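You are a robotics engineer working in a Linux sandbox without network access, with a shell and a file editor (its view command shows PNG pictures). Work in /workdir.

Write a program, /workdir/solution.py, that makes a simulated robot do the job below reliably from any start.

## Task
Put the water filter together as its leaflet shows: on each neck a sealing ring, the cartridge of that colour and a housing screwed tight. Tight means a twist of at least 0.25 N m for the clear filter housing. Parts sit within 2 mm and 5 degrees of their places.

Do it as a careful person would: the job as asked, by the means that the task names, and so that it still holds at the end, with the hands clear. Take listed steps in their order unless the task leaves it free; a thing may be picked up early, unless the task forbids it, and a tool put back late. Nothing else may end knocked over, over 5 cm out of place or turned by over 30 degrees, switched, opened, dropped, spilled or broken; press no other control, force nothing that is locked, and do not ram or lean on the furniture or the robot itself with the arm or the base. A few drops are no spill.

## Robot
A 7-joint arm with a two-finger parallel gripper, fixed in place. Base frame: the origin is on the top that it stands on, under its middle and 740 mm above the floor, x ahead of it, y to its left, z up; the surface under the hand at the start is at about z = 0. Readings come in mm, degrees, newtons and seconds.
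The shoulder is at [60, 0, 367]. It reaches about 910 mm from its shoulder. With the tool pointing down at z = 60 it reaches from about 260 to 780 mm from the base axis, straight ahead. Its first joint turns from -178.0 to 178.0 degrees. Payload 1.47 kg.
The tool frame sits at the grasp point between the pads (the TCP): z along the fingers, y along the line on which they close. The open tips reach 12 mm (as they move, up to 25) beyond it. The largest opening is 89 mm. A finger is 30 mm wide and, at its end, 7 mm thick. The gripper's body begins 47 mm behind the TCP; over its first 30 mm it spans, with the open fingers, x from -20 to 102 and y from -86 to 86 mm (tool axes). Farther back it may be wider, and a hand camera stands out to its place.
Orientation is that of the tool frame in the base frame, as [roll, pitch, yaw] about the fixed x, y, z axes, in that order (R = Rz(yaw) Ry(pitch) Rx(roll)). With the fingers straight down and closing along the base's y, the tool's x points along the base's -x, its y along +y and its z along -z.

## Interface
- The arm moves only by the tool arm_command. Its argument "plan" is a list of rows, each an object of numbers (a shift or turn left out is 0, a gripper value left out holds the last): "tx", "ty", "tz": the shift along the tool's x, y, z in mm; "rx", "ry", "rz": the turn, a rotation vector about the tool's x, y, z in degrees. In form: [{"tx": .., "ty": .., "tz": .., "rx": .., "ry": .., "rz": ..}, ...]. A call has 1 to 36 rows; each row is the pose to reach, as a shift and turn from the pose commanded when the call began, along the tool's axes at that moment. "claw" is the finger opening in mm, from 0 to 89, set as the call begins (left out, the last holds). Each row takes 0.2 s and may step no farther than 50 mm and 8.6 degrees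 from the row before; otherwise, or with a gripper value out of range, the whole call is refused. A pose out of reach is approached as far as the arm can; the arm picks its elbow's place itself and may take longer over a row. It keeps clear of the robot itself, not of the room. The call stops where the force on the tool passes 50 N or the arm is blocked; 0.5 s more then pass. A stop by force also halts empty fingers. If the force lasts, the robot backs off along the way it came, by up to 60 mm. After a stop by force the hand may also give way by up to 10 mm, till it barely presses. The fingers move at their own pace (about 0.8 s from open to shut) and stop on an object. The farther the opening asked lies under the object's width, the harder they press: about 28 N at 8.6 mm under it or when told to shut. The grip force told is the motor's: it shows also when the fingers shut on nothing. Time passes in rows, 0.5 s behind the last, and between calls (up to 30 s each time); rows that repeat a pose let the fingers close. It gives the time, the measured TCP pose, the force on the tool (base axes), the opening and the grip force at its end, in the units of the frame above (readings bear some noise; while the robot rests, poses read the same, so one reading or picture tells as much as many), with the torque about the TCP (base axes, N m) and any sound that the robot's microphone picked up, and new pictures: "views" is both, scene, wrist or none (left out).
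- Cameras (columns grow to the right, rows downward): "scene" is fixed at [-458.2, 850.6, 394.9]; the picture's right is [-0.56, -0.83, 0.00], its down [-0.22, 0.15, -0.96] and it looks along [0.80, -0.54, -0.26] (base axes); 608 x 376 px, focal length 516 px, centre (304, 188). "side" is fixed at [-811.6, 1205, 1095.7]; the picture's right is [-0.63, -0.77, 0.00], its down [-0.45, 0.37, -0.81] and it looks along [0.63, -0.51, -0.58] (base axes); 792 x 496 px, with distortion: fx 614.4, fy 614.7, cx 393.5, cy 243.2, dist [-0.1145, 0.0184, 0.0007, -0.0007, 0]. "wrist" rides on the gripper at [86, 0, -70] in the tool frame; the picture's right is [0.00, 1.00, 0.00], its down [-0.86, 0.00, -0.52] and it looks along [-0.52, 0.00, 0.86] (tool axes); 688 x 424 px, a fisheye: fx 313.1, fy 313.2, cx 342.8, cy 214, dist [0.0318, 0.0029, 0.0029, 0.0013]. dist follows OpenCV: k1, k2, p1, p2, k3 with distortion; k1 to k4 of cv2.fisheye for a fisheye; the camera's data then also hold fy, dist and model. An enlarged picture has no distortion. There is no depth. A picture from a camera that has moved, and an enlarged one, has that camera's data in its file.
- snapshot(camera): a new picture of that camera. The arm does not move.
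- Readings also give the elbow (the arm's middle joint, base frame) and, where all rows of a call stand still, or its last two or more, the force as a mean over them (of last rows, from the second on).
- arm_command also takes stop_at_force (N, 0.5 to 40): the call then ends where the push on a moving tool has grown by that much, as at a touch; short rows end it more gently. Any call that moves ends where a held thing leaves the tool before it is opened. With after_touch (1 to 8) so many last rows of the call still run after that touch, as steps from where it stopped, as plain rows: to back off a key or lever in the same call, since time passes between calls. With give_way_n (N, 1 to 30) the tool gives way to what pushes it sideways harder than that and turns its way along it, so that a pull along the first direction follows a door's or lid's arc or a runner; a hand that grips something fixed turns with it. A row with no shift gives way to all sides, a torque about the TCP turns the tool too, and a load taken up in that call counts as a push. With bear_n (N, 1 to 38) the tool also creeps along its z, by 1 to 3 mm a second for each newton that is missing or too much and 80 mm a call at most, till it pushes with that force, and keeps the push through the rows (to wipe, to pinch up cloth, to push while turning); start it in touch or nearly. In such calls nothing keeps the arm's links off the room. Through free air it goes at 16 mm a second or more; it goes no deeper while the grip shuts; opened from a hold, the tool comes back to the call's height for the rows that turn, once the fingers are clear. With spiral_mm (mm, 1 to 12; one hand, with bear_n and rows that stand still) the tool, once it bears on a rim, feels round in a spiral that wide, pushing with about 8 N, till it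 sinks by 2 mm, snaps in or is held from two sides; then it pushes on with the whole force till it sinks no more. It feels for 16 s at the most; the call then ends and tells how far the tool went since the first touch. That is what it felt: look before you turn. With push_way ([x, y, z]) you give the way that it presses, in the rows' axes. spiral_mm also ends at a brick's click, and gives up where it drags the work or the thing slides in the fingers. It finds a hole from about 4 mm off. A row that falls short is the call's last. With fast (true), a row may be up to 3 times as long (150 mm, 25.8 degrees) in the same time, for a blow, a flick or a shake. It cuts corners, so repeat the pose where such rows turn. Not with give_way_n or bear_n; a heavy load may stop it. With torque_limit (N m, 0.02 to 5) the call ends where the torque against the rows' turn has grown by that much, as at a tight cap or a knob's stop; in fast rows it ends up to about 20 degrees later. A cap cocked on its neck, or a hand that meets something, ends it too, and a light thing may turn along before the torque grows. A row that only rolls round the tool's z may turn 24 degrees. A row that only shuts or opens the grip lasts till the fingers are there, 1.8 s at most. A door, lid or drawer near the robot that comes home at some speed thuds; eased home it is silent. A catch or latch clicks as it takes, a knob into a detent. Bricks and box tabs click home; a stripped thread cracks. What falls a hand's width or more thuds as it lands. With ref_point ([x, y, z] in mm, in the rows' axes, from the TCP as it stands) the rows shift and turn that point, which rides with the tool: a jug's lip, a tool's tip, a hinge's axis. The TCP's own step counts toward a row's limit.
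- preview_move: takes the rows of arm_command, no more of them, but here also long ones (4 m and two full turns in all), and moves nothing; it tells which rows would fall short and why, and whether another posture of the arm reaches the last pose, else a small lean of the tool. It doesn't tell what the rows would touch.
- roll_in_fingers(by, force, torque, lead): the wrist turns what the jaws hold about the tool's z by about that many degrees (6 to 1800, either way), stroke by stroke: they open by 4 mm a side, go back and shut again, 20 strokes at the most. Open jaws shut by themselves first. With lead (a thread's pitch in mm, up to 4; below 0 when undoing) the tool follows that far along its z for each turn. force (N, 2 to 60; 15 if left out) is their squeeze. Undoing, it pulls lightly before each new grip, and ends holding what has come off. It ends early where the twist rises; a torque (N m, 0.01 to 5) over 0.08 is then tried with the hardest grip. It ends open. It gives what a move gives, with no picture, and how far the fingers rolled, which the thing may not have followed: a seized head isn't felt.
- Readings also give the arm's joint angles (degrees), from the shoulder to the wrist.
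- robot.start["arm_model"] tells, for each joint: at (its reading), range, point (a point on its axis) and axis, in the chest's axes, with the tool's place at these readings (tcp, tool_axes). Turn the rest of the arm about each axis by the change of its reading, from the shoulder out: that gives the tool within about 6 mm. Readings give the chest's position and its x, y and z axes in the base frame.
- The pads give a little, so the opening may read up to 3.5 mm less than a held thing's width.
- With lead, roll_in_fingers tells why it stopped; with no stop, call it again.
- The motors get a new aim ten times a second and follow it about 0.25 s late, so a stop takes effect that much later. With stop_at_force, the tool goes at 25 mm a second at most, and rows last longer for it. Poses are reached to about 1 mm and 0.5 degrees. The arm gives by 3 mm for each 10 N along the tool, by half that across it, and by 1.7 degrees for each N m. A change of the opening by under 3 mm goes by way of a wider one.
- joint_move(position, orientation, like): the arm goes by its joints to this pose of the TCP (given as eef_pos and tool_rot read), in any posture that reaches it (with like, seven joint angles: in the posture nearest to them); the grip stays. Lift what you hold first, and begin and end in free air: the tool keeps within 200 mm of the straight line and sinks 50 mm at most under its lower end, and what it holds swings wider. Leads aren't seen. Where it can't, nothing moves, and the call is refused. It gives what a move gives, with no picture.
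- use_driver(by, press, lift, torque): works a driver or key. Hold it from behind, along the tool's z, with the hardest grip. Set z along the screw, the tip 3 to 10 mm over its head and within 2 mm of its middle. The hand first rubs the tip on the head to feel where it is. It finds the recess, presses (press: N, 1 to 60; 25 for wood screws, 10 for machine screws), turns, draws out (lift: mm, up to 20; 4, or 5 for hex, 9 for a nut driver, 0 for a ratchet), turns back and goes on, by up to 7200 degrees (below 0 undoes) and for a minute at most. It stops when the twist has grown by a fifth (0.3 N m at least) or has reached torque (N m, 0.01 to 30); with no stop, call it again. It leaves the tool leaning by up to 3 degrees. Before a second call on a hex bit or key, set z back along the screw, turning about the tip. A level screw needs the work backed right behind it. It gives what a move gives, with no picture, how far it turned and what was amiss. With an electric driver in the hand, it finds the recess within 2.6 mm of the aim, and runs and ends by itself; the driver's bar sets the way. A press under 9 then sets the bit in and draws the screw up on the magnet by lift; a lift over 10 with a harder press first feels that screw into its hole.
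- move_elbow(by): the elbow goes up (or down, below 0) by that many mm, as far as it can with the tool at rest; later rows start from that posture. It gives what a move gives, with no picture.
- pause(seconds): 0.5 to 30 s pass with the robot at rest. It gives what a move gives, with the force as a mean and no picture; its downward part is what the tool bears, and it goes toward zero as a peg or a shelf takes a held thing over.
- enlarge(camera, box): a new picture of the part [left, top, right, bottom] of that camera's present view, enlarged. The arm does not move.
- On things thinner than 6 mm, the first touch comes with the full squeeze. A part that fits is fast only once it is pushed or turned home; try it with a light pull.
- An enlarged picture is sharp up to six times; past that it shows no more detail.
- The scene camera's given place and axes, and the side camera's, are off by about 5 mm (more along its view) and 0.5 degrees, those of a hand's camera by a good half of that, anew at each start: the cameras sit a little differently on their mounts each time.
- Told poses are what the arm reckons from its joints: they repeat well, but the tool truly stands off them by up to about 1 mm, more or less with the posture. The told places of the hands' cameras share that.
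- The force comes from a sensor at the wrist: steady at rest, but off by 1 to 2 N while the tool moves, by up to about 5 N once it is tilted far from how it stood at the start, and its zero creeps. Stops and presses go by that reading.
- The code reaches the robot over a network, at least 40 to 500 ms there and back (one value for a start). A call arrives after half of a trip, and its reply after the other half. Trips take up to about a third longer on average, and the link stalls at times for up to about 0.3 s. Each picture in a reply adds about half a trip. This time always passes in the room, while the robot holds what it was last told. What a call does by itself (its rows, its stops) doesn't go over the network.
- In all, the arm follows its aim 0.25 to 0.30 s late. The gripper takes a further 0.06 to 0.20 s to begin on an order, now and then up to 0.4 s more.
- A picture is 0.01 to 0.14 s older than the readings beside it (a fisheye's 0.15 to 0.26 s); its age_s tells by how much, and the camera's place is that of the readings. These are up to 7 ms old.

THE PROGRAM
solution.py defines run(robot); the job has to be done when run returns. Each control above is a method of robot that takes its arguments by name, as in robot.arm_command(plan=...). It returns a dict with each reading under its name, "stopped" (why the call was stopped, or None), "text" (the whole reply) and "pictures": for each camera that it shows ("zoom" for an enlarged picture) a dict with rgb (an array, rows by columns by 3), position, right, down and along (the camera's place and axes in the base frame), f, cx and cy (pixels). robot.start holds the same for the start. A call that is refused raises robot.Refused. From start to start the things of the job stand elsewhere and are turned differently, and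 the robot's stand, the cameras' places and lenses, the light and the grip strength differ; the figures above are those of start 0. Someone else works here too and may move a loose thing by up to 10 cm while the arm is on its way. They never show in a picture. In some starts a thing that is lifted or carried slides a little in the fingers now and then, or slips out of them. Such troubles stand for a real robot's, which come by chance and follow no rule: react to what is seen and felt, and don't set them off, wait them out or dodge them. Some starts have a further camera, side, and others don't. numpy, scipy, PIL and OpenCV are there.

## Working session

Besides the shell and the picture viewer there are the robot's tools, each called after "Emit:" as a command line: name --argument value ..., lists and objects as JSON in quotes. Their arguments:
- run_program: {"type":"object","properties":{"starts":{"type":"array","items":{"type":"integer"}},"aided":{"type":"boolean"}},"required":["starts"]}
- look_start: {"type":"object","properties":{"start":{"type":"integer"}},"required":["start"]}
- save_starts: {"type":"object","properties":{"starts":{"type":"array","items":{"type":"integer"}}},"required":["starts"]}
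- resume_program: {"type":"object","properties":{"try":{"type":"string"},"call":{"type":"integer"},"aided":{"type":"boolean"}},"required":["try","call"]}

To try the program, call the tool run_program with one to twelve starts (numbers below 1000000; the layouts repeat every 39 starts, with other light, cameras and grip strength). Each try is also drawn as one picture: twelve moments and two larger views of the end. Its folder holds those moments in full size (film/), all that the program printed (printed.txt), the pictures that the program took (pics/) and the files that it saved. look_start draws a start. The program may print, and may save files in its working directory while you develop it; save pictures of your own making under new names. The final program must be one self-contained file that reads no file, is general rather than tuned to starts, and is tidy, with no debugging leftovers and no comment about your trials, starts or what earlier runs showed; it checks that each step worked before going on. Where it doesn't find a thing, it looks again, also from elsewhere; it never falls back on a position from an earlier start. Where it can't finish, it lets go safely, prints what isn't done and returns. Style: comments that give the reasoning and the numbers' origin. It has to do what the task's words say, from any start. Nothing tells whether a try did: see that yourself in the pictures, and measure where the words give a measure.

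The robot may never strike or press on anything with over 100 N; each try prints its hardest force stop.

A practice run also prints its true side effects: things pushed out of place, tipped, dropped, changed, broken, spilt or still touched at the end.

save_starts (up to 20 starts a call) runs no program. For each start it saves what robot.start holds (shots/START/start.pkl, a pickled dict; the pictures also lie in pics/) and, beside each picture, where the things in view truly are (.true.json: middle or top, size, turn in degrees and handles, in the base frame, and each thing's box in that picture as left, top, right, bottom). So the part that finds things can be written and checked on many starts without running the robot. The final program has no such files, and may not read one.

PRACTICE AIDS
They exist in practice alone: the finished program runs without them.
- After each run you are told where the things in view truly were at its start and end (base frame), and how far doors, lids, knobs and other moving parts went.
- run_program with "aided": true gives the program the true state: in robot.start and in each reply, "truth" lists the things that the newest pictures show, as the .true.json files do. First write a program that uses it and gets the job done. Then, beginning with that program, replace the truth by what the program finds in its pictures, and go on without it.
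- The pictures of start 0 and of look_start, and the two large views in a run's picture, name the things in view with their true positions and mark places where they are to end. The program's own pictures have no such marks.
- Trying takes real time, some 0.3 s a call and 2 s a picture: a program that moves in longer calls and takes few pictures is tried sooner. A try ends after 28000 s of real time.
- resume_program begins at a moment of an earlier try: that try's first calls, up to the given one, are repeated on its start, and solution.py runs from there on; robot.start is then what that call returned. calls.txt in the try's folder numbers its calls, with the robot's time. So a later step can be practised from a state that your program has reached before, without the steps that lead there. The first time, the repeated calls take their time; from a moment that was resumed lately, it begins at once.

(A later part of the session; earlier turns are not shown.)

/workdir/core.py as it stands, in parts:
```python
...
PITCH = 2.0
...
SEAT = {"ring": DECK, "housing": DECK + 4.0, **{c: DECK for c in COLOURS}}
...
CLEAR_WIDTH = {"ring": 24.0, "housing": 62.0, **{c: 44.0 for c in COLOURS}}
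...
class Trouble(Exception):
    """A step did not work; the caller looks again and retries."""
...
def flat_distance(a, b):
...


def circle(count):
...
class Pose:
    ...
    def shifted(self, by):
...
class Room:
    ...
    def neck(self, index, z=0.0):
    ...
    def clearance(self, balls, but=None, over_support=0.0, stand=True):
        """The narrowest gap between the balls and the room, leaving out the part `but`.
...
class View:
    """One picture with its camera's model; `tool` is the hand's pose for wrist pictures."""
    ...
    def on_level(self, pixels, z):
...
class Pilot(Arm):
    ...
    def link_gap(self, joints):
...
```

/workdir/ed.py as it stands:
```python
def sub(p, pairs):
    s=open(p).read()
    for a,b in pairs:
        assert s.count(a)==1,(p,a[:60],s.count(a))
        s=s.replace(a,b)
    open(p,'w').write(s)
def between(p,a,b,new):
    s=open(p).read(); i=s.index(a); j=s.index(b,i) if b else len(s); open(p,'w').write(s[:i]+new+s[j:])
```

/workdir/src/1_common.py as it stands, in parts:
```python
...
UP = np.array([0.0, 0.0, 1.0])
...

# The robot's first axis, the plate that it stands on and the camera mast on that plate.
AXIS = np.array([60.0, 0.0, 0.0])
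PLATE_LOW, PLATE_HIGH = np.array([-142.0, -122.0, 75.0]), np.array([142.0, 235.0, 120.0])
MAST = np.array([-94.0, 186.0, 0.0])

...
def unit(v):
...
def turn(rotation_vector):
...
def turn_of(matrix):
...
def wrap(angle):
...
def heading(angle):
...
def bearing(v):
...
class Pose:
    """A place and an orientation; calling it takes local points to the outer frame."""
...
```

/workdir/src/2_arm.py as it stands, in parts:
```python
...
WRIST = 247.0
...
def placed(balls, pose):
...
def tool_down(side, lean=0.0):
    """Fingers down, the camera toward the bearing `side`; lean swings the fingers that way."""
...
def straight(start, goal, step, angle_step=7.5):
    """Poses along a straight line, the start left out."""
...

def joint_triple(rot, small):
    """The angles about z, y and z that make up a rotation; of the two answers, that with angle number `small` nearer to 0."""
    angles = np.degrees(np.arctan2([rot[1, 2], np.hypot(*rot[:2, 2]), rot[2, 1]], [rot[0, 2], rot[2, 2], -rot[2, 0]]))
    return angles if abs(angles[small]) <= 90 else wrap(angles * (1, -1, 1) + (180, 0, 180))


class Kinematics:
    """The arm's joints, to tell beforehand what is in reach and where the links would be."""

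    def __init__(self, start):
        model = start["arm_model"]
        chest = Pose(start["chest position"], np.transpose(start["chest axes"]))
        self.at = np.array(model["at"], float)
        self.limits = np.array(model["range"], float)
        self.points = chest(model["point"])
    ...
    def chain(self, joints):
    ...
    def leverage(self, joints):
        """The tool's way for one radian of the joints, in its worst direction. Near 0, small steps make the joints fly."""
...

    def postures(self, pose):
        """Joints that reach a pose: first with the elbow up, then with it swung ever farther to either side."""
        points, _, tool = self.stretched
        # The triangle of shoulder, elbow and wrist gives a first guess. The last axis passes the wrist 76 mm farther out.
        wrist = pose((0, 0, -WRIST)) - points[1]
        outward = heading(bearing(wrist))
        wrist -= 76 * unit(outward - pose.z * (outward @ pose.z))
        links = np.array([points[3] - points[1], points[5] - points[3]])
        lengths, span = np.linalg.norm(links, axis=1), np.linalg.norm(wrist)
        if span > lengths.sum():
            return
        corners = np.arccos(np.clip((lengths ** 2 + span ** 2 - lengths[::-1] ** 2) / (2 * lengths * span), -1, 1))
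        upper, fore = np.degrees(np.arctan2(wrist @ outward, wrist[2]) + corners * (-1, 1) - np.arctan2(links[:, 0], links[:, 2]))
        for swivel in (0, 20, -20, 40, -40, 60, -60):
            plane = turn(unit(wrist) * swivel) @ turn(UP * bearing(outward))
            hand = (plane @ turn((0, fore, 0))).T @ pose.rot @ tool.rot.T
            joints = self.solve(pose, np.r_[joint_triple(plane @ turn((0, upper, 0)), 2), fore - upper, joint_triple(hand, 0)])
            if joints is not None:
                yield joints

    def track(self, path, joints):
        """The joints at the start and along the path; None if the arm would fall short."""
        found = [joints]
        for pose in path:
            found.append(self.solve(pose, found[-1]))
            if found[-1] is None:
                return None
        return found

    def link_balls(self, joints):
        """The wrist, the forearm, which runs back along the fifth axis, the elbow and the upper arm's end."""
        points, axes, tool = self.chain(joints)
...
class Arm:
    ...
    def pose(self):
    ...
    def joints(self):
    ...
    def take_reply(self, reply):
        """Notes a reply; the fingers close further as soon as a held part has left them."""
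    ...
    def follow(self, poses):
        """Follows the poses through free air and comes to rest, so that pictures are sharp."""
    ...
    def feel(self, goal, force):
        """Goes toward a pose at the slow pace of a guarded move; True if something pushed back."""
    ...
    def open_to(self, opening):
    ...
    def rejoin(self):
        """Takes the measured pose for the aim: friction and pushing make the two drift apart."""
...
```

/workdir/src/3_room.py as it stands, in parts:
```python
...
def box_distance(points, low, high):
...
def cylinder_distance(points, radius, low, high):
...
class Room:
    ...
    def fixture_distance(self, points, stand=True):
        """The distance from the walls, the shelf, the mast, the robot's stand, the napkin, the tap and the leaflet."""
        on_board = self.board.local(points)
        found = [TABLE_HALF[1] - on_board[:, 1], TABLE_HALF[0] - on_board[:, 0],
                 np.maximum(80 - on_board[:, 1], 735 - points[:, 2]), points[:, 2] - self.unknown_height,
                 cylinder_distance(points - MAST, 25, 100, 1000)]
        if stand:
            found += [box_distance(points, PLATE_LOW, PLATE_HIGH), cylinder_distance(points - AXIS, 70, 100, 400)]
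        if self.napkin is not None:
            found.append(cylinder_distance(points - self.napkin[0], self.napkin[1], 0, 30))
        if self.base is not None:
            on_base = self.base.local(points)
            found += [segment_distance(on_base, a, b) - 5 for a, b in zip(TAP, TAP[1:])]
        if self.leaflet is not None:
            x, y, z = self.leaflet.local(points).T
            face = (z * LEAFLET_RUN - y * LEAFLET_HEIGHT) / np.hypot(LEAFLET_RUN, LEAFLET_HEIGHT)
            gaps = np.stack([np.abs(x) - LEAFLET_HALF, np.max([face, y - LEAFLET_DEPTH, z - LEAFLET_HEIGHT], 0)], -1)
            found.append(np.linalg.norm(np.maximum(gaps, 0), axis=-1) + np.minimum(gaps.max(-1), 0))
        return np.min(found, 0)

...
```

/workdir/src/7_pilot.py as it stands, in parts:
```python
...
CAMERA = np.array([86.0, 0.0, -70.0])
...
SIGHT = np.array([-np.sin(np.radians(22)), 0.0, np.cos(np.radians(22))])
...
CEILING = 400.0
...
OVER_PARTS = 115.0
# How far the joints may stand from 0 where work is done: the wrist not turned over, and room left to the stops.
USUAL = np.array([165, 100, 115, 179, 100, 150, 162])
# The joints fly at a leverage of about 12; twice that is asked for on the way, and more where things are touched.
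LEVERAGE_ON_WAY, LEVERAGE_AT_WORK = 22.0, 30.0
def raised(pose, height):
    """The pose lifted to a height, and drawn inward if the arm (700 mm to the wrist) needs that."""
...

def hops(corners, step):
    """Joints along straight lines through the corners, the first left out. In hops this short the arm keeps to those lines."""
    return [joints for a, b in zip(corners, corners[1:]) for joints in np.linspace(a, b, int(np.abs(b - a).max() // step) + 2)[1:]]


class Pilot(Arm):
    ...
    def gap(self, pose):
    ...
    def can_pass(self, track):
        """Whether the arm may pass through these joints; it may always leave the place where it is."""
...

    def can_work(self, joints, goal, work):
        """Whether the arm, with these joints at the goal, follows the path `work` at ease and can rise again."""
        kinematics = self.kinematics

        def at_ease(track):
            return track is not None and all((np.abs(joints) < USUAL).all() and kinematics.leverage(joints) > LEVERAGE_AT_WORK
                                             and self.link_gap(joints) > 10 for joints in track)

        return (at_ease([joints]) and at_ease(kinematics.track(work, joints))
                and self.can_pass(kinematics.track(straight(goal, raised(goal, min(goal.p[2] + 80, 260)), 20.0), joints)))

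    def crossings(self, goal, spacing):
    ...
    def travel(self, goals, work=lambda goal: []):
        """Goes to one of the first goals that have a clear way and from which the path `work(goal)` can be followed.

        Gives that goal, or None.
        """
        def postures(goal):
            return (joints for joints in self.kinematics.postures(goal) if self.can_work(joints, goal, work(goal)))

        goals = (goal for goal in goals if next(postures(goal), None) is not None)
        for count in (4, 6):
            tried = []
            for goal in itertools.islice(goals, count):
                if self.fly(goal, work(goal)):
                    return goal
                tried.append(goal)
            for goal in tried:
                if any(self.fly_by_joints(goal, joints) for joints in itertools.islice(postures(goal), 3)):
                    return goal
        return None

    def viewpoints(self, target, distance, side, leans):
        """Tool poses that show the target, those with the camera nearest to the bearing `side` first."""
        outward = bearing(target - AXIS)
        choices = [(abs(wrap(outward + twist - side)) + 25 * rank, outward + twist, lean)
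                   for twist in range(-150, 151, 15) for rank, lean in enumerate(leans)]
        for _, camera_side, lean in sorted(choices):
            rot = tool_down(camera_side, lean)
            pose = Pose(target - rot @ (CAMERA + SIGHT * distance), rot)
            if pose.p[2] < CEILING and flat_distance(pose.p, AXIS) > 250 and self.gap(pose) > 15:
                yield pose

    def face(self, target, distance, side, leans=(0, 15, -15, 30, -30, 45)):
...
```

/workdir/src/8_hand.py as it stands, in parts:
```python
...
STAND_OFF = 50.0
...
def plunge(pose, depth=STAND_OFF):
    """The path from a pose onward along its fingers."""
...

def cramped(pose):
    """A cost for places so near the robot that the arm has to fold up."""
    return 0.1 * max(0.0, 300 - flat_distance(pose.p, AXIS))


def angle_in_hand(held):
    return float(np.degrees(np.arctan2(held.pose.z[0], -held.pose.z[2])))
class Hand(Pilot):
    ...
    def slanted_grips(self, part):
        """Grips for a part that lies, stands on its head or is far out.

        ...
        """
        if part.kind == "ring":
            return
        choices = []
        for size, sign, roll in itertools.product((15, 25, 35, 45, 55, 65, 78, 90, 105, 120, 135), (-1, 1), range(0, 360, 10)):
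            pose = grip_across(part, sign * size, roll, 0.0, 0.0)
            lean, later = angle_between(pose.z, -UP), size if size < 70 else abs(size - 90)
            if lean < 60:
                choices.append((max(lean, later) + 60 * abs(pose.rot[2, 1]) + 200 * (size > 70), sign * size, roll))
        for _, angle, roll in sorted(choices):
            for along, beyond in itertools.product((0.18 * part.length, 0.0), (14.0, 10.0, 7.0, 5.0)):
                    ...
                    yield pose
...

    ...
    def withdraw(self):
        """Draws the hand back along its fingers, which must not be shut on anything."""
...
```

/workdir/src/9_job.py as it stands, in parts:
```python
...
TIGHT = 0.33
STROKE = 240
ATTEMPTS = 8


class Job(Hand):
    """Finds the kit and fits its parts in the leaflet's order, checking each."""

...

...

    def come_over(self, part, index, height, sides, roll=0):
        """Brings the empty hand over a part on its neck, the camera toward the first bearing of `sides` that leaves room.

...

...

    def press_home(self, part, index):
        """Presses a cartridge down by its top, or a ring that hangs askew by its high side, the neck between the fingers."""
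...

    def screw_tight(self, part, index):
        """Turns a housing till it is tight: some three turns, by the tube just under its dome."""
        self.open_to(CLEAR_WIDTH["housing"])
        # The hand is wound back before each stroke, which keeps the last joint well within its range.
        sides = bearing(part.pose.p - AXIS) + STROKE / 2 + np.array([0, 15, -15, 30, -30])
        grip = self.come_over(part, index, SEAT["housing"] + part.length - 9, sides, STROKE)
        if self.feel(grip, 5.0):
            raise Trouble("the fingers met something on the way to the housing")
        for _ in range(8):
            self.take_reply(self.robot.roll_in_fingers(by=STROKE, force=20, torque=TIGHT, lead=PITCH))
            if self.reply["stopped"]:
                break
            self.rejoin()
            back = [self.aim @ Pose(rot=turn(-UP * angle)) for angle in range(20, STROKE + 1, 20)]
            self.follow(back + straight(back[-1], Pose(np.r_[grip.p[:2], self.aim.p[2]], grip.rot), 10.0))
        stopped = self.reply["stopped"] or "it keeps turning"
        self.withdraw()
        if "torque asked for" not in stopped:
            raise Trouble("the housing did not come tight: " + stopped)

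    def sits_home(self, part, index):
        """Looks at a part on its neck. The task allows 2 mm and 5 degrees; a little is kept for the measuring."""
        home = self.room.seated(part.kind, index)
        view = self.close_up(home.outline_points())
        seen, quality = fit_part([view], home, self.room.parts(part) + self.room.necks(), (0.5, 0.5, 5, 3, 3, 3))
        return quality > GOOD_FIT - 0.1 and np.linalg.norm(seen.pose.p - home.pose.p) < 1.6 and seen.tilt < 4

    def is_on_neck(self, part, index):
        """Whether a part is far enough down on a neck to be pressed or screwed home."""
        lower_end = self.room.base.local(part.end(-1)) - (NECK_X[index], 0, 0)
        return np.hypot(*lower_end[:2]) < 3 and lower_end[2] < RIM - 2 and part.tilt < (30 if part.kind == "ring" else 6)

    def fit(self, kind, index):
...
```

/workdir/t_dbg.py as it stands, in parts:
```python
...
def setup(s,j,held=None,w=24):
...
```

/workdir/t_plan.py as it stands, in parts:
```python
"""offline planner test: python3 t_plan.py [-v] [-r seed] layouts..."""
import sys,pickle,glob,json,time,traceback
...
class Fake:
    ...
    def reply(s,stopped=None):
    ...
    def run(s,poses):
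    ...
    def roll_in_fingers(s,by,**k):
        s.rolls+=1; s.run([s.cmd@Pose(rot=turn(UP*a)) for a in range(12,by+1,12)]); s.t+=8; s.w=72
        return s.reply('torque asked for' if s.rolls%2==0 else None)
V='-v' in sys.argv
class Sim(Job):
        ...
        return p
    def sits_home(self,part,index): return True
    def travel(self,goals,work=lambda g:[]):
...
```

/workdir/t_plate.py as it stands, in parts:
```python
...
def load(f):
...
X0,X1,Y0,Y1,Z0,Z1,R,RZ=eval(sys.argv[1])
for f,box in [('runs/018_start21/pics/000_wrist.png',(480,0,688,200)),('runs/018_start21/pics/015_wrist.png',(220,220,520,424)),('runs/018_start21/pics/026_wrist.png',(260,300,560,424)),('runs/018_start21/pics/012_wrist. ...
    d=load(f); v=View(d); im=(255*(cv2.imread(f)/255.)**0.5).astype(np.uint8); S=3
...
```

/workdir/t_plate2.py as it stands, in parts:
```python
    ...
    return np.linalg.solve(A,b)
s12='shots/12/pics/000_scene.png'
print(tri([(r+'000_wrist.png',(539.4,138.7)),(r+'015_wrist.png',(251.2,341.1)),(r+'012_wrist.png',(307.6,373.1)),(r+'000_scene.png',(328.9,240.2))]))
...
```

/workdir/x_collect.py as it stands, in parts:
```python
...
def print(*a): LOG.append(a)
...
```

```bash
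cd /workdir && cat x_roll.py; cat runs/020_start0/printed.txt | cut -c1-220 | head -40; grep -A8 ">screw_tight" runs/018_start0/log.txt | cut -c1-200 | head -30; python3 - <<'E'
import json
from core import *
def V(f):
    d=json.load(open(f.replace('.png','.json'))); d['rgb']=cv2.imread(f)[...,::-1].copy(); return View(d)
print(V('shots/12/pics/000_scene.png').on_level(np.array([540.9,241.6]),108),V('runs/018_start21/pics/000_scene.png').on_level(np.array([569,236.4]),108))
E
```

```text
def run(robot):
    np.set_printoptions(suppress=True, precision=0, linewidth=200)
    arm = Arm.__new__(Arm); arm.robot = robot; arm.reply = robot.start; arm.aim = Pose.read(robot.start); arm.held = None
    def show(tag): print(tag, 't%.0f' % arm.reply['time'], arm.pose.p, 'yaw%.0f' % arm.pose.yaw, arm.joints, arm.reply.get('fingers rolled'), arm.reply.get('strokes'), arm.reply.get('stopped'), arm.opening)
    show('start')
    for by in (60, 120, 240):
        arm.take_reply(robot.roll_in_fingers(by=by, force=20, torque=.33, lead=2)); arm.rejoin(); show(by)
    arm.claw(62)
    arm.follow(sweep(arm.aim, Pose(arm.aim.p, tool_down(bearing(arm.aim.p - AXIS))), 30)); show('twist 0')
    for by in (120, 900):
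        arm.take_reply(robot.roll_in_fingers(by=by, force=20, torque=.33, lead=2)); arm.rejoin(); show(by)
hold
[[-0.1 -0.1 -0.2 -0.2]
 [ 0.1  0.1  0.1  0.1]
 [ 0.2  0.2  0.2  0.2]]
x+.3
[[-0.1  0.8  0.7  0.7  0.7  2.4  1.2  0.8  0.8  0.8 -0.1  0. ]
 [ 0.1 -0.4 -0.3 -0.3 -0.3 -0.1  0.7 -0.3 -0.3 -0.3  0.2  0.2]
 [ 0.2  0.2  0.2  0.2  0.2  0.2  0.1 -0.1 -0.1 -0.1 -0.1 -0.2]]
y+.3
[[ 0.   0.   0.  -0.3 -0.2 -0.2 -0.2 -0.2  0.   0.   0.   0. ]
 [ 0.2  0.2  0.2  1.8  1.8  1.8  1.8  1.8  0.3  0.4  0.4  0.4]
 [-0.1 -0.1 -0.1 -0.1 -0.1 -0.1 -0.1 -0.1  0.   0.   0.   0. ]]
down/up
[[ -0.5  -0.2  -0.4  -0.5  -0.6   0.   -0.3  -0.2]
 [  0.1   0.2   0.2   0.2  -0.4   0.2  -0.5   0.2]
 [ -4.9 -10.1 -15.  -19.8 -15.   -9.4  -5.   -0.1]]
down/up n6
[[ -0.3  -0.3  -0.4  -0.6  -0.2  -0.4  -0.2  -0.3]
 [  0.    0.    0.4  -0.3   0.4  -0.2  -0.1  -0.2]
 [ -4.9 -10.  -14.8 -19.4 -14.8  -9.6  -5.    0. ]]
down/up guarded
[[ -0.3  -0.3  -0.2  -0.1  -0.2  -0.1   0.1   0. ]
 [  0.    0.4   0.1   0.2   0.2  -0.2   0.2  -0.2]
 [ -4.9  -9.9 -14.8 -19.8 -14.8  -9.6  -4.5   0.5]]
down 1
[[  0.1   0.   -0.2  -0.1  -0.1  -0.1  -0.1   0.2  -0.1  -0.1]
 [ -0.6  -0.3  -0.5  -0.5  -0.3  -0.6  -0.5  -0.7  -0.5  -0.6]
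 [ -0.6  -1.9  -2.7  -3.7  -5.2  -5.8  -6.9  -7.8  -9.  -10.1]]
 333   546  848  >screw_tight (0)
 334   548  849   claw (62.00) -> None | P[220.1 414.7 187.9]/y179.7/l1 w62.4 F [ 0.   0.  -0.3] J [  45.    9.   24.  132.   -5.   40. -107.] None
 336   552  854   feel (P[219.2 415.2 137. ]/y179.7/l0) -> False | P[219.7 415.8 136.5]/y179.7/l0 w62.4 F [ 0.1 -0.3 -0.2] J [  46.   16.   22.  134.  -12.   32. -102.] None
 338   554  856      at [218.7 415.4 137.1]
 339   555  856      at [219.  415.2 136.1]
 339   556  856   settle (P[219.2 415.2 136.5]/y-171.0/l0) -> None | P[219.  415.2 136.1]/y-171.0/l0 w62.4 F [ 0.1 -0.2 -0.2] J [  45.   16.   24.  134.  -13.   32. -110.] None
 340   556  879   roll_in_fingers [219.2 414.8 135.1] [ 70.  15.  -1. 134.   0.  31. 120.] [5. 4. 1.] 240.00 2 None
 342   573  888      at [219.2 415.  135. ]
 342   574  888   settle (P[219.2 415.2 135.1]/y-171.0/l0) -> None | P[219.2 415.  135. ]/y-170.9/l0 w73.2 F [ 0.4  0.  -0.4] J [  28.   20.   40.  134.  -24.   33. -103.] None
--
 379   691 1081  >screw_tight (1)
 380   692 1082   claw (62.00) -> None | P[221.1 329.9 188.5]/y-180.0/l0 w61.6 F [ 0.3  0.5 -0.8] J [  40.   -6.   24.  148.    4.   37. -119.] None
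 382   697 1085   feel (P[219.7 330.5 137. ]/y-180.0/l0) -> False | P[219.5 330.2 137.5]/y-180.0/l0 w61.6 F [ 0.1  0.3 -0.8] J [  40.    4.   24.  150.   -3.   26. -114.] None
 384   698 1087      at [219.7 330.6 137.3]
 384   699 1087   settle (P[219.7 330.5 137.5]/y-175.8/l0) -> None | P[219.7 330.6 137.3]/y-175.7/l0 w61.6 F [ 0.6  0.1 -0.9] J [  39.    4.   24.  150.   -3.   26. -118.] None
 385   699 1103   roll_in_fingers [219.3 330.  136. ] [ 50.   4.  14. 150.  -2.  26. 122.] [2. 3. 1.] 240.00 2 None
 387   716 1110      at [220.1 331.1 136.6]
 388   717 1110      at [219.  330.1 135.6]
 389   718 1112      at [219.7 331.1 135.7]
--
 431   842 1312  >screw_tight (2)
 432   843 1313   claw (62.00) -> None | P[218.9 244.7 188.2]/y179.7/l0 w61.6 F [ 0.2  0.7 -0.6] J [  44.  -21.   14.  163.    8.   38. -129.] None
 434   848 1317   feel (P[219.1 244.7 137. ]/y179.7/l0) -> False | P[219.  245.  136.7]/y179.7/l0 w61.6 F [ 0.4  0.7 -0.6] J [  43.  -10.   16.  165.    6.   24. -127.] None
 436   850 1320      at [219.9 243.8 136.9]
 437   851 1321      at [218.8 244.5 136.6]
 438   852 1321      at [219.6 245.4 136.5]
 438   853 1321   settle (P[219.1 244.7 136.7]/y177.0/l0) -> None | P[219.6 245.4 136.5]/y177.4/l0 w61.6 F [ 0.3  0.4 -0.4] J [  43.   -9.   16.  165.    6.   24. -125.] None
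 439   853 1339   roll_in_fingers [218.7 244.6 135.3] [ 14. -12.  48. 164.  22.  26. 104.] [-4.  3.  2.] 240.00 2 None
 441   870 1344      at [219.7 244.  135.4]
[-95.47788741 169.22200162 108.        ] [-70.71710105 168.50142582 108.        ]
```

```bash
cd /workdir && cat runs/017_start0/printed.txt | cut -c1-220 | head -20; grep -h "roll_in" runs/018_start0/log.txt | cut -c1-200 | head -7; grep -n -i -B1 -A3 "roll" runs/017_start0/calls.txt | head -30
```

```text
start t496 [220. 415. 137.] yaw-180 [  78.   15.   -8.  134.    4.   31. -114.] None None None 61.6
60 t503 [219. 415. 136.] yaw120 [ 70.  15.  -1. 134.   0.  31. -51.] 60.0 1 None 71.6
120 t511 [220. 415. 136.] yaw0 [ 72.  15.  -3. 134.   2.  31.  68.] 120.0 2 None 72.8
240 t530 [219. 415. 135.] yaw-60 [ 80.  15. -10. 134.   5.  31. 125.] 240.0 3 None 72.8
twist 0 t536 [219. 414. 135.] yaw69 [ 57.  15.  11. 135.  -6.  30.   4.] None None None 61.6
120 t545 [219. 415. 134.] yaw-51 [ 69.  15.   0. 134.  -0.  30. 120.] 120.0 2 None 72.8
900 t593 [219. 415. 131.] yaw-12 [ 57.  16.  12. 134.  -7.  30.  87.] 536.0 5 the twist at the wrist rose to the torque asked for 72.8
 340   556  879   roll_in_fingers [219.2 414.8 135.1] [ 70.  15.  -1. 134.   0.  31. 120.] [5. 4. 1.] 240.00 2 None
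 343   574  911   roll_in_fingers [219.8 414.4 133.8] [ 63.  15.   6. 134.  -3.  31. 122.] [3. 7. 1.] 240.00 2 None
 347   594  942   roll_in_fingers [219.1 414.8 132.7] [ 62.  15.   7. 134.  -4.  30. 123.] [-1.  5.  1.] 240.00 2 None
 350   612  976   roll_in_fingers [219.3 415.  131.5] [ 61.  16.   7. 134.  -4.  31. 122.] [2. 1. 2.] 240.00 2 None
 353   630 1022   roll_in_fingers [219.6 415.2 131.5] [ 34.  19.  34. 133. -21.  33. -26.] [0. 5. 1.] 113.00 3 the twist at the wrist rose to the torque asked for
 385   699 1103   roll_in_fingers [219.3 330.  136. ] [ 50.   4.  14. 150.  -2.  26. 122.] [2. 3. 1.] 240.00 2 None
 390   720 1130   roll_in_fingers [219.2 329.7 135.3] [ 47.   4.  17. 151.  -3.  26. 122.] [2. 3. 1.] 240.00 2 None
302-302 496.5 s arm_command
303:303 503.1 s roll_in_fingers
304:304 511.2 s roll_in_fingers
305:305 530.5 s roll_in_fingers
306-306 531.9 s arm_command
307-307 536.5 s arm_command
308:308 544.6 s roll_in_fingers
309:309 592.6 s roll_in_fingers
```

```bash
cd /workdir && export OMP_NUM_THREADS=1 OPENBLAS_NUM_THREADS=1
python3 - <<'E'
from ed import *
sub('src/1_common.py',[("""# The robot's first axis, the plate that it stands on and the camera mast on that plate.
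AXIS = np.array([60.0, 0.0, 0.0])
PLATE_LOW, PLATE_HIGH = np.array([-142.0, -122.0, 75.0]), np.array([142.0, 235.0, 120.0])
MAST = np.array([-94.0, 186.0, 0.0])""","""# The robot's first axis, the plate that it stands on, that plate's round foot and the camera mast.
AXIS = np.array([60.0, 0.0, 0.0])
PLATE_LOW, PLATE_HIGH, FOOT_RADIUS = np.array([-139.0, -131.0, 66.0]), np.array([139.0, 210.0, 101.0]), 123.0
MAST = np.array([-93.0, 167.0, 0.0])""")])
sub('src/3_room.py',[("""            found += [box_distance(points, PLATE_LOW, PLATE_HIGH), cylinder_distance(points - AXIS, 70, 100, 400)]""",
"""            found += [box_distance(points, PLATE_LOW, PLATE_HIGH), cylinder_distance(points, FOOT_RADIUS, 0, 70),
                      cylinder_distance(points - AXIS, 70, 100, 400)]""")])
between('src/2_arm.py','def joint_triple','class Kinematics','''def shoulder_joints(rot):
    """The angles about z, y and z that make up a rotation; of the two answers, that with the last one nearer to 0."""
    angles = np.degrees(np.arctan2([rot[1, 2], np.hypot(*rot[:2, 2]), rot[2, 1]], [rot[0, 2], rot[2, 2], -rot[2, 0]]))
    return angles if abs(angles[2]) <= 90 else wrap(angles * (1, -1, 1) + (180, 0, 180))


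def wrist_joints(rot, hinge):
    """The same for the wrist, where the direction of the middle joint's axis, `hinge`, picks the answer."""
    first = bearing(hinge) - 90
    rest = turn(-UP * first) @ rot
    return wrap(np.r_[first, np.degrees(np.arctan2([rest[0, 2], rest[1, 0]], [rest[2, 2], rest[1, 1]]))])


''')
between('src/2_arm.py','    def postures(self, pose)','    def track(','''    def postures(self, pose):
        """All kinds of joints that reach a pose with the elbow over the shoulder, within the joints' ranges or not.

        The wrist stands 76 mm to one side of the tool's axis. Mostly that is the robot's side,
        but places near the robot are only reached with the wrist swung round, and the elbow with it.
        """
        points, _, tool = self.stretched
        links = np.array([points[3] - points[1], points[5] - points[3]])
        lengths = np.linalg.norm(links, axis=1)
        centre = pose((0, 0, -WRIST)) - points[1]
        outward = unit(np.cross(pose.z, np.cross(heading(bearing(centre)), pose.z)))
        for around in range(-150, 151, 15):
            offset = turn(pose.z * around) @ outward
            wrist, hinge = centre - 76 * offset, np.cross(offset, pose.z)
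            span, line, plane = np.linalg.norm(wrist), unit(wrist), turn(UP * bearing(wrist))
            if span > lengths.sum():
                continue
            # Shoulder, elbow and wrist make a triangle, which swivels till the forearm is square to the wrist's hinge.
            corners = np.arccos(np.clip((lengths ** 2 + span ** 2 - lengths[::-1] ** 2) / (2 * lengths * span), -1, 1))
            upper, fore = np.degrees(np.arccos(line[2]) + corners * (-1, 1) - np.arctan2(links[:, 0], links[:, 2]))
            forearm = plane @ turn((0, fore, 0))[:, 2]
            fixed = (forearm @ line) * (line @ hinge)
            by_cos, by_sin = forearm @ hinge - fixed, np.cross(line, forearm) @ hinge
            if abs(fixed) > np.hypot(by_cos, by_sin):
                continue
            for swivel in wrap(np.degrees(np.arctan2(by_sin, by_cos) + np.arccos(-fixed / np.hypot(by_cos, by_sin)) * np.array([-1, 1]))):
                if abs(swivel) < 70:
                    upper_arm, forearm = (turn(line * swivel) @ plane @ turn((0, angle, 0)) for angle in (upper, fore))
                    yield np.r_[shoulder_joints(upper_arm), fore - upper, wrist_joints(forearm.T @ pose.rot @ tool.rot.T, hinge @ forearm)]

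''')
E
./build.sh dev_log.py; cat > t_man.py <<'E'
from t_dbg import *
job=setup(12,[-20,-20,0,150,0,40,0]); K=job.kinematics
for r,z,tw,lean in ((180,81,0,0),(180,137,0,0),(220,81,0,0),(400,100,30,20)):
    P=Pose(AXIS+heading(-45)*r+UP*z,tool_down(-45+tw,lean)); t=time.time(); L=list(K.postures(P)); print(r,z,time.time()-t)
    for q in L:
        T=K.chain(q)[2]
        if q[4]>=-1 and q[3]<181: print('   ',q,'lev %.0f gap %.0f err %.1f %.1f'%(K.leverage(q),job.link_gap(q),np.linalg.norm(T.p-P.p),np.linalg.norm(turn_of(T.rot.T@P.rot))),K.chain(q)[0][3])
E
python3 t_man.py
```

```text
180 81 0.0061986446380615234
    [-93. -14.  75. 179.  72.  14. -45.] lev 29 gap 109 err 0.3 0.0 [114.  54. 655.]
    [-105.   23.   79.  168.  107.  -24.  -90.] lev 31 gap 72 err 0.3 0.0 [  77. -133.  633.]
    [ -95.   16.   68.  165.  121.  -17. -105.] lev 26 gap 75 err 0.2 0.0 [ 100. -101.  644.]
    [ -84.   13.   55.  162.  134.  -15. -120.] lev 24 gap 72 err 0.3 0.0 [113. -90. 646.]
    [ -73.   12.   41.  160.  146.  -13. -135.] lev 23 gap 68 err 0.3 0.0 [121. -84. 646.]
    [ -63.   11.   27.  158.  157.  -13. -150.] lev 24 gap 64 err 0.3 0.0 [127. -80. 646.]
180 137 0.005913496017456055
    [ 57. -67. -81. 169. 103. -69. -90.] lev 71 gap 176 err 0.2 0.0 [ -43. -251.  489.]
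    [  51.  -38.  -76.  166.  120.  -43. -105.] lev 61 gap 106 err 0.2 0.0 [  -8. -163.  606.]
    [  46.  -25.  -74.  163.  133.  -34. -120.] lev 42 gap 101 err 0.2 0.0 [  19. -114.  639.]
    [  41.  -17.  -73.  160.  146.  -29. -135.] lev 30 gap 101 err 0.2 0.0 [ 41. -84. 652.]
    [  35.  -11.  -71.  159.  157.  -27. -150.] lev 20 gap 99 err 0.3 0.0 [ 58. -62. 658.]
220 81 0.0054776668548583984
    [-45.  -3.   0. 178.   0.   5.   0.] lev 15 gap 129 err 0.4 0.0 [ 86. -26. 662.]
    [-78.  -3.  42. 177.  23.   6. -15.] lev 16 gap 128 err 0.4 0.0 [ 99. -14. 662.]
    [-110.   -6.   80.  175.   46.    8.  -30.] lev 17 gap 127 err 0.4 0.0 [116.   2. 659.]
    [ 61.  15. -85. 172.  67.  16. -45.] lev 23 gap 132 err 0.4 0.0 [144.  43. 649.]
    [-109.   47.   79.  161.   96.  -46.  -90.] lev 52 gap 107 err 0.2 0.0 [  35. -227.  558.]
    [ -95.   24.   65.  158.  116.  -25. -105.] lev 37 gap 70 err 0.2 0.0 [  95. -145.  625.]
    [ -83.   19.   52.  155.  130.  -20. -120.] lev 34 gap 60 err 0.2 0.0 [ 116. -121.  633.]
    [ -73.   17.   39.  152.  143.  -18. -135.] lev 33 gap 56 err 0.3 0.0 [ 128. -109.  635.]
    [ -63.   16.   26.  150.  156.  -17. -150.] lev 33 gap 55 err 0.3 0.0 [ 137. -102.  636.]
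400 100 0.00603032112121582
    [-93.  19.  45. 156.  17.  -6. -54.] lev 40 gap 66 err 0.3 0.0 [  90. -135.  631.]
    [-91.  20.  47. 154.  36.  -6. -69.] lev 33 gap 63 err 0.3 0.0 [  96. -133.  631.]
    [-87.  19.  46. 151.  54.  -5. -84.] lev 23 gap 59 err 0.2 0.0 [ 105. -128.  632.]
    [-74.  17.  35. 148.  72.  -1. -99.] lev 16 gap 52 err 0.2 0.0 [ 123. -114.  635.]
    [ 40.  70. -81. 148. 108.  70. -99.] lev 101 gap 146 err 0.3 0.0 [308. 137. 460.]
    [ -98.   33.   60.  137.  109.  -19. -144.] lev 25 gap 78 err 0.2 0.0 [  81. -187.  598.]
    [ -92.   30.   53.  134.  124.  -16. -159.] lev 33 gap 68 err 0.3 0.0 [  96. -176.  604.]
    [ -88.   29.   47.  131.  138.  -15. -174.] lev 41 gap 65 err 0.3 0.0 [ 104. -173.  606.]
    [-85.  28.  41. 129. 152. -14. 171.] lev 46 gap 63 err 0.3 0.0 [ 109. -171.  606.]
```

```bash
cd /workdir && export OMP_NUM_THREADS=1 OPENBLAS_NUM_THREADS=1 && python3 - <<'E'
from ed import *
between('src/2_arm.py','    def postures(self, pose)','    def track(','''    def postures(self, pose):
        """All kinds of joints that reach a pose with the elbow high, within the joints' ranges or not.

        The wrist stands 76 mm to one side of the tool's axis. Mostly that is the robot's side,
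        but places near the robot are only reached with the wrist swung round, and the elbow with it.
        """
        points, _, tool = self.stretched
        links = np.array([points[3] - points[1], points[5] - points[3]])
        lengths = np.linalg.norm(links, axis=1)
        centre = pose((0, 0, -WRIST)) - points[1]
        sideways = unit(np.cross(pose.z, heading(bearing(centre))))
        around = wrap(np.arange(0, 360, 2.0))
        offset = circle(len(around))[:, :2] @ [np.cross(sideways, pose.z), sideways]
        wrist, hinge = centre - 76 * offset, np.cross(offset, pose.z)
        # Shoulder, elbow and wrist make a triangle, which swivels till the forearm is square to the wrist's hinge.
        span, line = np.linalg.norm(wrist, axis=1, keepdims=True), unit(wrist)
        with np.errstate(invalid="ignore", divide="ignore"):
            corners = np.arccos((lengths ** 2 + span ** 2 - lengths[::-1] ** 2) / (2 * lengths * span))
            slopes = np.arccos(line[:, 2:]) + corners * (-1, 1) - np.arctan2(links[:, 0], links[:, 2])
            forearm = unit(wrist * (1, 1, 0)) * np.sin(slopes[:, 1:]) + UP * np.cos(slopes[:, 1:])
            fixed = line * (forearm * line).sum(1, keepdims=True)
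            a, b, c = ((vector * hinge).sum(1, keepdims=True) for vector in (forearm - fixed, np.cross(line, forearm), fixed))
            swivels = wrap(np.degrees(np.arctan2(b, a) + np.arccos(-c / np.hypot(a, b)) * (-1, 1)))
        taken = []
        for i, swivel in sorted(((i, swivels[i, k]) for i, k in np.argwhere(np.abs(swivels) < 70)), key=lambda item: abs(item[1])):
            if all(max(abs(around[i] - other), abs(swivel - swivelled)) > 12 for other, swivelled in taken):
                taken.append((around[i], swivel))
                upper, fore = np.degrees(slopes[i])
                upper_arm, lower_arm = (turn(line[i] * swivel) @ turn(UP * bearing(line[i])) @ turn((0, slope, 0)) for slope in (upper, fore))
                yield np.r_[shoulder_joints(upper_arm), fore - upper, wrist_joints(lower_arm.T @ pose.rot @ tool.rot.T, hinge[i] @ lower_arm)]

''')
sub('src/7_pilot.py',[("""# How far the joints may stand from 0 where work is done: the wrist not turned over, and room left to the stops.
USUAL = np.array([165, 100, 115, 179, 100, 150, 162])
""","""# Where work is done, the joints keep within these ranges: well off their stops, and the upper arm not turned over.
USUAL_LOW, USUAL_HIGH = np.array([-165, -100, -115, 20, -160, -80, -162]), np.array([165, 100, 115, 175, 160, 150, 162])
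"""),
("""    def can_work(self, joints, goal, work):
        \"\"\"Whether the arm, with these joints at the goal, follows the path `work` at ease and can rise again.\"\"\"
        kinematics = self.kinematics

        def at_ease(track):
            return track is not None and all((np.abs(joints) < USUAL).all() and kinematics.leverage(joints) > LEVERAGE_AT_WORK
                                             and self.link_gap(joints) > 10 for joints in track)

        return (at_ease([joints]) and at_ease(kinematics.track(work, joints))
                and self.can_pass(kinematics.track(straight(goal, raised(goal, min(goal.p[2] + 80, 260)), 20.0), joints)))
""","""    def at_ease(self, track):
        return track is not None and all((USUAL_LOW < joints).all() and (joints < USUAL_HIGH).all()
                                         and self.kinematics.leverage(joints) > LEVERAGE_AT_WORK
                                         and self.link_gap(joints) > 10 for joints in track)

    def can_work(self, joints, goal, work):
        \"\"\"Whether the arm, with these joints at the goal, follows the path `work` at ease and can rise again.\"\"\"
        track = self.kinematics.track
        return (self.at_ease([joints]) and self.at_ease(track(work, joints))
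                and self.can_pass(track(straight(goal, raised(goal, min(goal.p[2] + 80, 260)), 20.0), joints)))

    def postures(self, goal, work):
        \"\"\"The joints that suit the work at a goal; first the least twisted ones with good leverage, near the present ones.\"\"\"
        def cost(joints):
            return (0.1 * np.abs(joints[[2, 4]]).sum() + max(0.0, joints[3] - 165) + 0.05 * np.abs(joints - self.joints).max()
                    - min(60.0, self.kinematics.leverage(joints)))

        usual = [joints for joints in self.kinematics.postures(goal) if (USUAL_LOW < joints).all() and (joints < USUAL_HIGH).all()]
        return (joints for joints in sorted(usual, key=cost) if self.can_work(joints, goal, work))
"""),
("""        def postures(goal):
            return (joints for joints in self.kinematics.postures(goal) if self.can_work(joints, goal, work(goal)))

        goals = (goal for goal in goals if next(postures(goal), None) is not None)
""","""        goals = (goal for goal in goals if next(self.postures(goal, work(goal)), None) is not None)
"""),
("itertools.islice(postures(goal), 3)","itertools.islice(self.postures(goal, work(goal)), 3)"),
("""        choices = [(abs(wrap(outward + twist - side)) + 25 * rank, outward + twist, lean)
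                   for twist in range(-150, 151, 15) for rank, lean in enumerate(leans)]
        for _, camera_side, lean in sorted(choices):
            rot = tool_down(camera_side, lean)
            pose = Pose(target - rot @ (CAMERA + SIGHT * distance), rot)
            if pose.p[2] < CEILING and flat_distance(pose.p, AXIS) > 250 and self.gap(pose) > 15:
                yield pose
""","""        choices = []
        for twist, (rank, lean) in itertools.product(range(-150, 151, 15), enumerate(leans)):
            rot = tool_down(outward + twist, lean)
            pose = Pose(target - rot @ (CAMERA + SIGHT * distance), rot)
            choices.append((abs(wrap(outward + twist - side)) + 25 * rank + 4 * cramped(pose), pose))
        return (pose for _, pose in sorted(choices, key=lambda item: item[0]) if pose.p[2] < CEILING and self.gap(pose) > 15)
"""),
("def hops(corners, step):","""def cramped(pose):
    \"\"\"A cost for places so near the robot that the arm has to fold up.\"\"\"
    return 0.1 * max(0.0, 300 - flat_distance(pose.p, AXIS))


def hops(corners, step):""")])
sub('src/8_hand.py',[('''def cramped(pose):
    """A cost for places so near the robot that the arm has to fold up."""
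    return 0.1 * max(0.0, 300 - flat_distance(pose.p, AXIS))


''','')])
sub('src/9_job.py',[("STROKE = 240\n","STROKE = 120\n")])
between('src/9_job.py','    def come_over(','    def press_home(','''    def come_over(self, part, index, height, sides, then=lambda pose: []):
        """Brings the empty hand over a part on its neck, the camera toward the first bearing of `sides` that leaves room.

        Gives the pose at `height` to go down to; the path `then(pose)` from there is clear too.
        """
        def work(above):
            return plunge(above) + then(above.shifted(-UP * STAND_OFF))

        balls = self.balls(self.opening)
        goals = (Pose(self.room.neck(index, height + STAND_OFF), tool_down(side)) for side in sides)
        above = self.travel((goal for goal in goals if all(
            self.room.clearance(placed(balls, pose), but=part, over_support=10.0) > 4 for pose in work(goal))), work)
        if above is None:
            raise Trouble("something is in the hand's way at the neck")
        return above.shifted(-UP * STAND_OFF)

''')
between('src/9_job.py','    def screw_tight(','    def sits_home(','''    def screw_tight(self, part, index):
        """Turns a housing till it is tight: some three turns, by the tube just under its dome."""
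        # With the last joint past 120 degrees the robot would wind back by itself, into unchecked room; so 40 more must be left.
        def stroke(pose):
            return rolled(pose, STROKE + 40)

        sides = bearing(part.pose.p - AXIS) + STROKE / 2 + np.array(sorted(range(-165, 181, 15), key=abs))
        grip = None
        for _ in range(14):
            if grip is None:
                self.open_to(CLEAR_WIDTH["housing"])
                grip = self.come_over(part, index, SEAT["housing"] + part.length - 9, sides, stroke)
                if self.feel(grip, 5.0):
                    raise Trouble("the fingers met something on the way to the housing")
            self.take_reply(self.robot.roll_in_fingers(by=STROKE, force=20, torque=TIGHT, lead=PITCH))
            if self.reply["stopped"]:
                break
            self.rejoin()
            back = rolled(self.aim, -STROKE)
            back += straight(back[-1], Pose(np.r_[grip.p[:2], self.aim.p[2]], grip.rot), 10.0)
            # The elbow wanders a little with each stroke; if it has gone too far, the hand comes anew.
            if self.at_ease(self.kinematics.track(back + stroke(back[-1]), self.joints)):
                self.follow(back)
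            else:
                self.withdraw()
                grip = None
        stopped = self.reply["stopped"] or "it keeps turning"
        self.withdraw()
        if "torque asked for" not in stopped:
            raise Trouble("the housing did not come tight: " + stopped)

''')
sub('src/9_job.py',[("class Job(Hand):",'''def rolled(pose, angle):
    """The path of a roll about the tool's z."""
    return [pose @ Pose(rot=turn(UP * part)) for part in np.linspace(0, angle, abs(angle) // 20 + 1)[1:]]


class Job(Hand):''')])
sub('t_plan.py',[("s.rolls%2==0","s.rolls%4==0"),("        s.rolls+=1; s.run(","        if s.j[6]+by>125: print('   J7!',s.j)\n        s.rolls+=1; s.run(")])
E
./build.sh dev_log.py; python3 t_man.py | head -40;  timeout 500 python3 t_plan.py -v 12 | cut -c1-250
```

```text
180 81 0.00583648681640625
    [ -46.   11.    2.  157.  179.  -13. -178.] lev 25 gap 62 err 0.2 0.0 [134. -75. 645.]
    [ -55.   11.   14.  157.  168.  -13. -164.] lev 25 gap 62 err 0.3 0.0 [131. -78. 645.]
    [ -63.   11.   27.  158.  157.  -13. -150.] lev 24 gap 64 err 0.3 0.0 [127. -80. 646.]
    [ -73.   12.   40.  160.  147.  -13. -136.] lev 23 gap 67 err 0.3 0.0 [121. -84. 646.]
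    [ -83.   13.   53.  162.  136.  -14. -122.] lev 24 gap 71 err 0.3 0.0 [114. -89. 646.]
    [-87. -11.  68. 180.  68.  11. -42.] lev 34 gap 111 err 0.3 0.0 [107.  41. 658.]
    [ -93.   15.   65.  164.  124.  -16. -108.] lev 25 gap 74 err 0.2 0.0 [103. -98. 645.]
    [-103.   20.   77.  167.  111.  -21.  -94.] lev 30 gap 74 err 0.3 0.0 [  86. -120.  638.]
    [-100.  -23.   86.  178.   81.   23.  -50.] lev 29 gap 106 err 0.3 0.0 [130. 100. 639.]
    [-110.   32.   82.  170.   99.  -32.  -84.] lev 35 gap 88 err 0.3 0.0 [  54. -170.  611.]
    [ 79.  35. -89. 178.  88.  35. -52.] lev 41 gap 111 err 0.4 0.0 [144. 157. 605.]
    [ 80.  48. -86. 178.  92.  48. -52.] lev 53 gap 123 err 0.4 0.0 [151. 209. 558.]
    [-116.   66.   81.  170.   86.  -65.  -82.] lev 58 gap 174 err 0.2 0.0 [ -14. -266.  477.]
180 137 0.005289316177368164
    [ -28.   -2.  -16.  157.  178.  -25. -178.] lev 36 gap 97 err 0.2 0.0 [ 87. -31. 662.]
    [  23.   -6.  -64.  158.  168.  -25. -164.] lev 17 gap 98 err 0.3 0.0 [ 73. -46. 661.]
    [  35.  -11.  -71.  159.  157.  -27. -150.] lev 20 gap 99 err 0.3 0.0 [ 58. -62. 658.]
    [  41.  -16.  -73.  160.  146.  -29. -136.] lev 29 gap 101 err 0.2 0.0 [ 42. -82. 653.]
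    [  45.  -24.  -73.  162.  135.  -33. -122.] lev 41 gap 101 err 0.2 0.0 [  22. -109.  641.]
    [  49.  -35.  -75.  165.  123.  -41. -108.] lev 57 gap 104 err 0.2 0.0 [  -2. -151.  616.]
    [ 53. -48. -77. 167. 113. -52. -98.] lev 68 gap 99 err 0.2 0.0 [ -24. -198.  573.]
    [ 56. -61. -80. 168. 106. -63. -92.] lev 70 gap 150 err 0.2 0.0 [ -39. -236.  519.]
    [-86. -71.  73. 181.  74.  70. -42.] lev 54 gap 98 err 0.3 0.0 [ 92. 274. 478.]
220 81 0.005011320114135742
    [-45.  -3.   0. 178.   0.   5.   0.] lev 15 gap 129 err 0.4 0.0 [ 86. -26. 662.]
    [ -46.   15.    2.  149.  178.  -16. -178.] lev 34 gap 54 err 0.3 0.0 [149. -91. 636.]
    [-76.  -3.  39. 177.  22.   6. -14.] lev 16 gap 128 err 0.4 0.0 [ 98. -15. 662.]
    [ -54.   15.   14.  149.  167.  -16. -164.] lev 34 gap 54 err 0.3 0.0 [144. -96. 636.]
    [-107.   -5.   76.  176.   43.    8.  -28.] lev 17 gap 127 err 0.4 0.0 [113.  -1. 660.]
    [ -63.   16.   26.  150.  156.  -17. -150.] lev 33 gap 55 err 0.3 0.0 [ 137. -102.  636.]
    [ -72.   17.   38.  152.  144.  -18. -136.] lev 33 gap 56 err 0.3 0.0 [ 129. -109.  635.]
    [ 61.  12. -86. 173.  63.  13. -42.] lev 20 gap 130 err 0.4 0.0 [137.  31. 653.]
    [ -82.   19.   50.  154.  132.  -19. -122.] lev 34 gap 59 err 0.3 0.0 [ 118. -119.  634.]
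    [ -93.   23.   63.  157.  119.  -23. -108.] lev 36 gap 67 err 0.2 0.0 [ 101. -138.  627.]
    [ 62.  27. -83. 171.  79.  27. -52.] lev 40 gap 145 err 0.4 0.0 [170.  99. 625.]
    [-104.   35.   75.  160.  103.  -35.  -94.] lev 43 gap 96 err 0.3 0.0 [  64. -188.  598.]
    [-109.   47.   79.  161.   96.  -46.  -90.] lev 52 gap 107 err 0.2 0.0 [  35. -227.  558.]
400 100 0.0068280696868896484
    [ -35.   15.   -4.  146.   85.    9. -107.] lev 27 gap 47 err 0.2 0.0 [159. -75. 637.]
     travel face [ 109. -290.  315.] hops 5 [-81. -40.   0. 154.  -0.  60.   0.] 0.7s
     travel face [ 173. -139.  179.] hops 3 [-146.  -59.   68.  165. -119.  -65.   -7.] 1.0s
     travel face [ 181. -132.  179.] hops 14 [-136.  -46.   65.  163. -127.  -54. -143.] 1.1s
fit ring 0
     travel face [288.  26. 147.] hops 10 [ 42. -34. -49. 174. -43.  38. -18.] 1.1s
     travel take [308.  47.  95.] hops 7 [  73.   45.  -78.  153. -105.  -45.  -23.] 1.3s
   took ring [293.  32.  22.] angle 0 [ 63.  47. -64. 154. -90. -41. -36.]
fit ring 1
   took ring [360. -35.  22.] angle 0 [ 57.  82. -75. 139. -84. -74. 143.]
     travel carry_to [ 166. -152.  101.] hops 14 [-129.   63.   88.  169.   94.  -63.   69.] 3.1s
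fit ring 2
     travel face [ 421. -106.  147.] hops 7 [-16.   3.   0. 148.   0.  29. -46.] 1.5s
   took ring [ 427. -102.   22.] angle 0 [-16.  23.  -1. 148.   3.   9.  24.]
     travel carry_to [ 131. -179.  101.] hops 8 [-141.   56.   88.  167.   97.  -57.   69.] 2.0s
fit white 0
     travel face [ 175. -336.  177.] hops 7 [-71.  -6.   0. 152.   0.  34.  46.] 1.0s
   took white [ 172. -343.   52.] angle 0 [-66.  13.  -5. 151.   4.  16. -48.]
     travel carry_to [236. -74. 148.] hops 3 [-121.  -50.   77.  164. -114.  -55.  -58.] 3.3s
fit black 1
     travel face [ -32. -373.  177.] hops 3 [-104.   -1.    0.  146.    0.   35.   46.] 1.9s
   took black [ -38. -377.   52.] angle 0 [-104.   17.   -1.  145.    1.   18.  -46.]
     travel carry_to [ 176. -134.  148.] hops 8 [-140.  -36.   71.  165. -125.  -43. -104.] 3.2s
fit orange 2
     travel face [ 110. -456.  177.] hops 4 [-84.  11.   0. 130.   0.  38.  46.] 0.9s
   took orange [ 105. -462.   52.] angle 0 [-94.  26.   9. 129.  -9.  25. -54.]
     travel carry_to [ 116. -194.  148.] hops 4 [ 29. -67. -81. 164. 106. -70.  57.] 3.5s
fit housing 0
     travel face [386.  55. 188.] hops 3 [ 10. -12.   0. 156.   0.  36. -46.] 1.6s
   took housing [390.  61.  63.] angle 0 [ -2.   7.  12. 157.  -5.  17.  48.]
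     travel carry_to [236. -74. 222.] hops 8 [-119.  -64.   62.  160. -125.  -75.  -56.] 5.4s
     travel come_over [236. -74. 187.] hops 13 [  74.  -62.  -69.  163.  118.  -69. -160.] 1.8s
fit housing 1
     travel face [477. -41. 188.] hops 8 [ -6.   4.   0. 138.   0.  38. -46.] 1.0s
   took housing [483. -36.  63.] angle 0 [ -5.  18.   0. 138.  -0.  24. -45.]
     travel carry_to [ 176. -134.  222.] hops 9 [-137.  -54.   57.  161. -132.  -66.  -44.] 9.7s
   J7! [-145.  -40.   75.  167. -118.  -45.   13.]
   J7! [-146.  -43.   76.  167. -116.  -48.   10.]
   J7! [-146.  -46.   77.  167. -114.  -50.    9.]
fit housing 2
     travel face [303. 182. 176.] hops 10 [ 37. -16.   0. 162.   0.  34.  46.] 1.1s
   took housing [310. 181.  51.] angle 0 [ 52.   6. -14. 161.   7.  12. -50.]
     travel carry_to [ 116. -194.  222.] hops 4 [ 26. -68. -64. 159. 122. -79.  51.] 5.3s
     travel come_over [ 116. -194.  187.] hops 6 [  25.  -63.  -71.  161.  117.  -71. -160.] 2.0s
12 0 t665 calls 332 pics 47 sets 0 blind 0 detours 22 hops 158 lev 33 jump 13 short 0 cpu 62 
```

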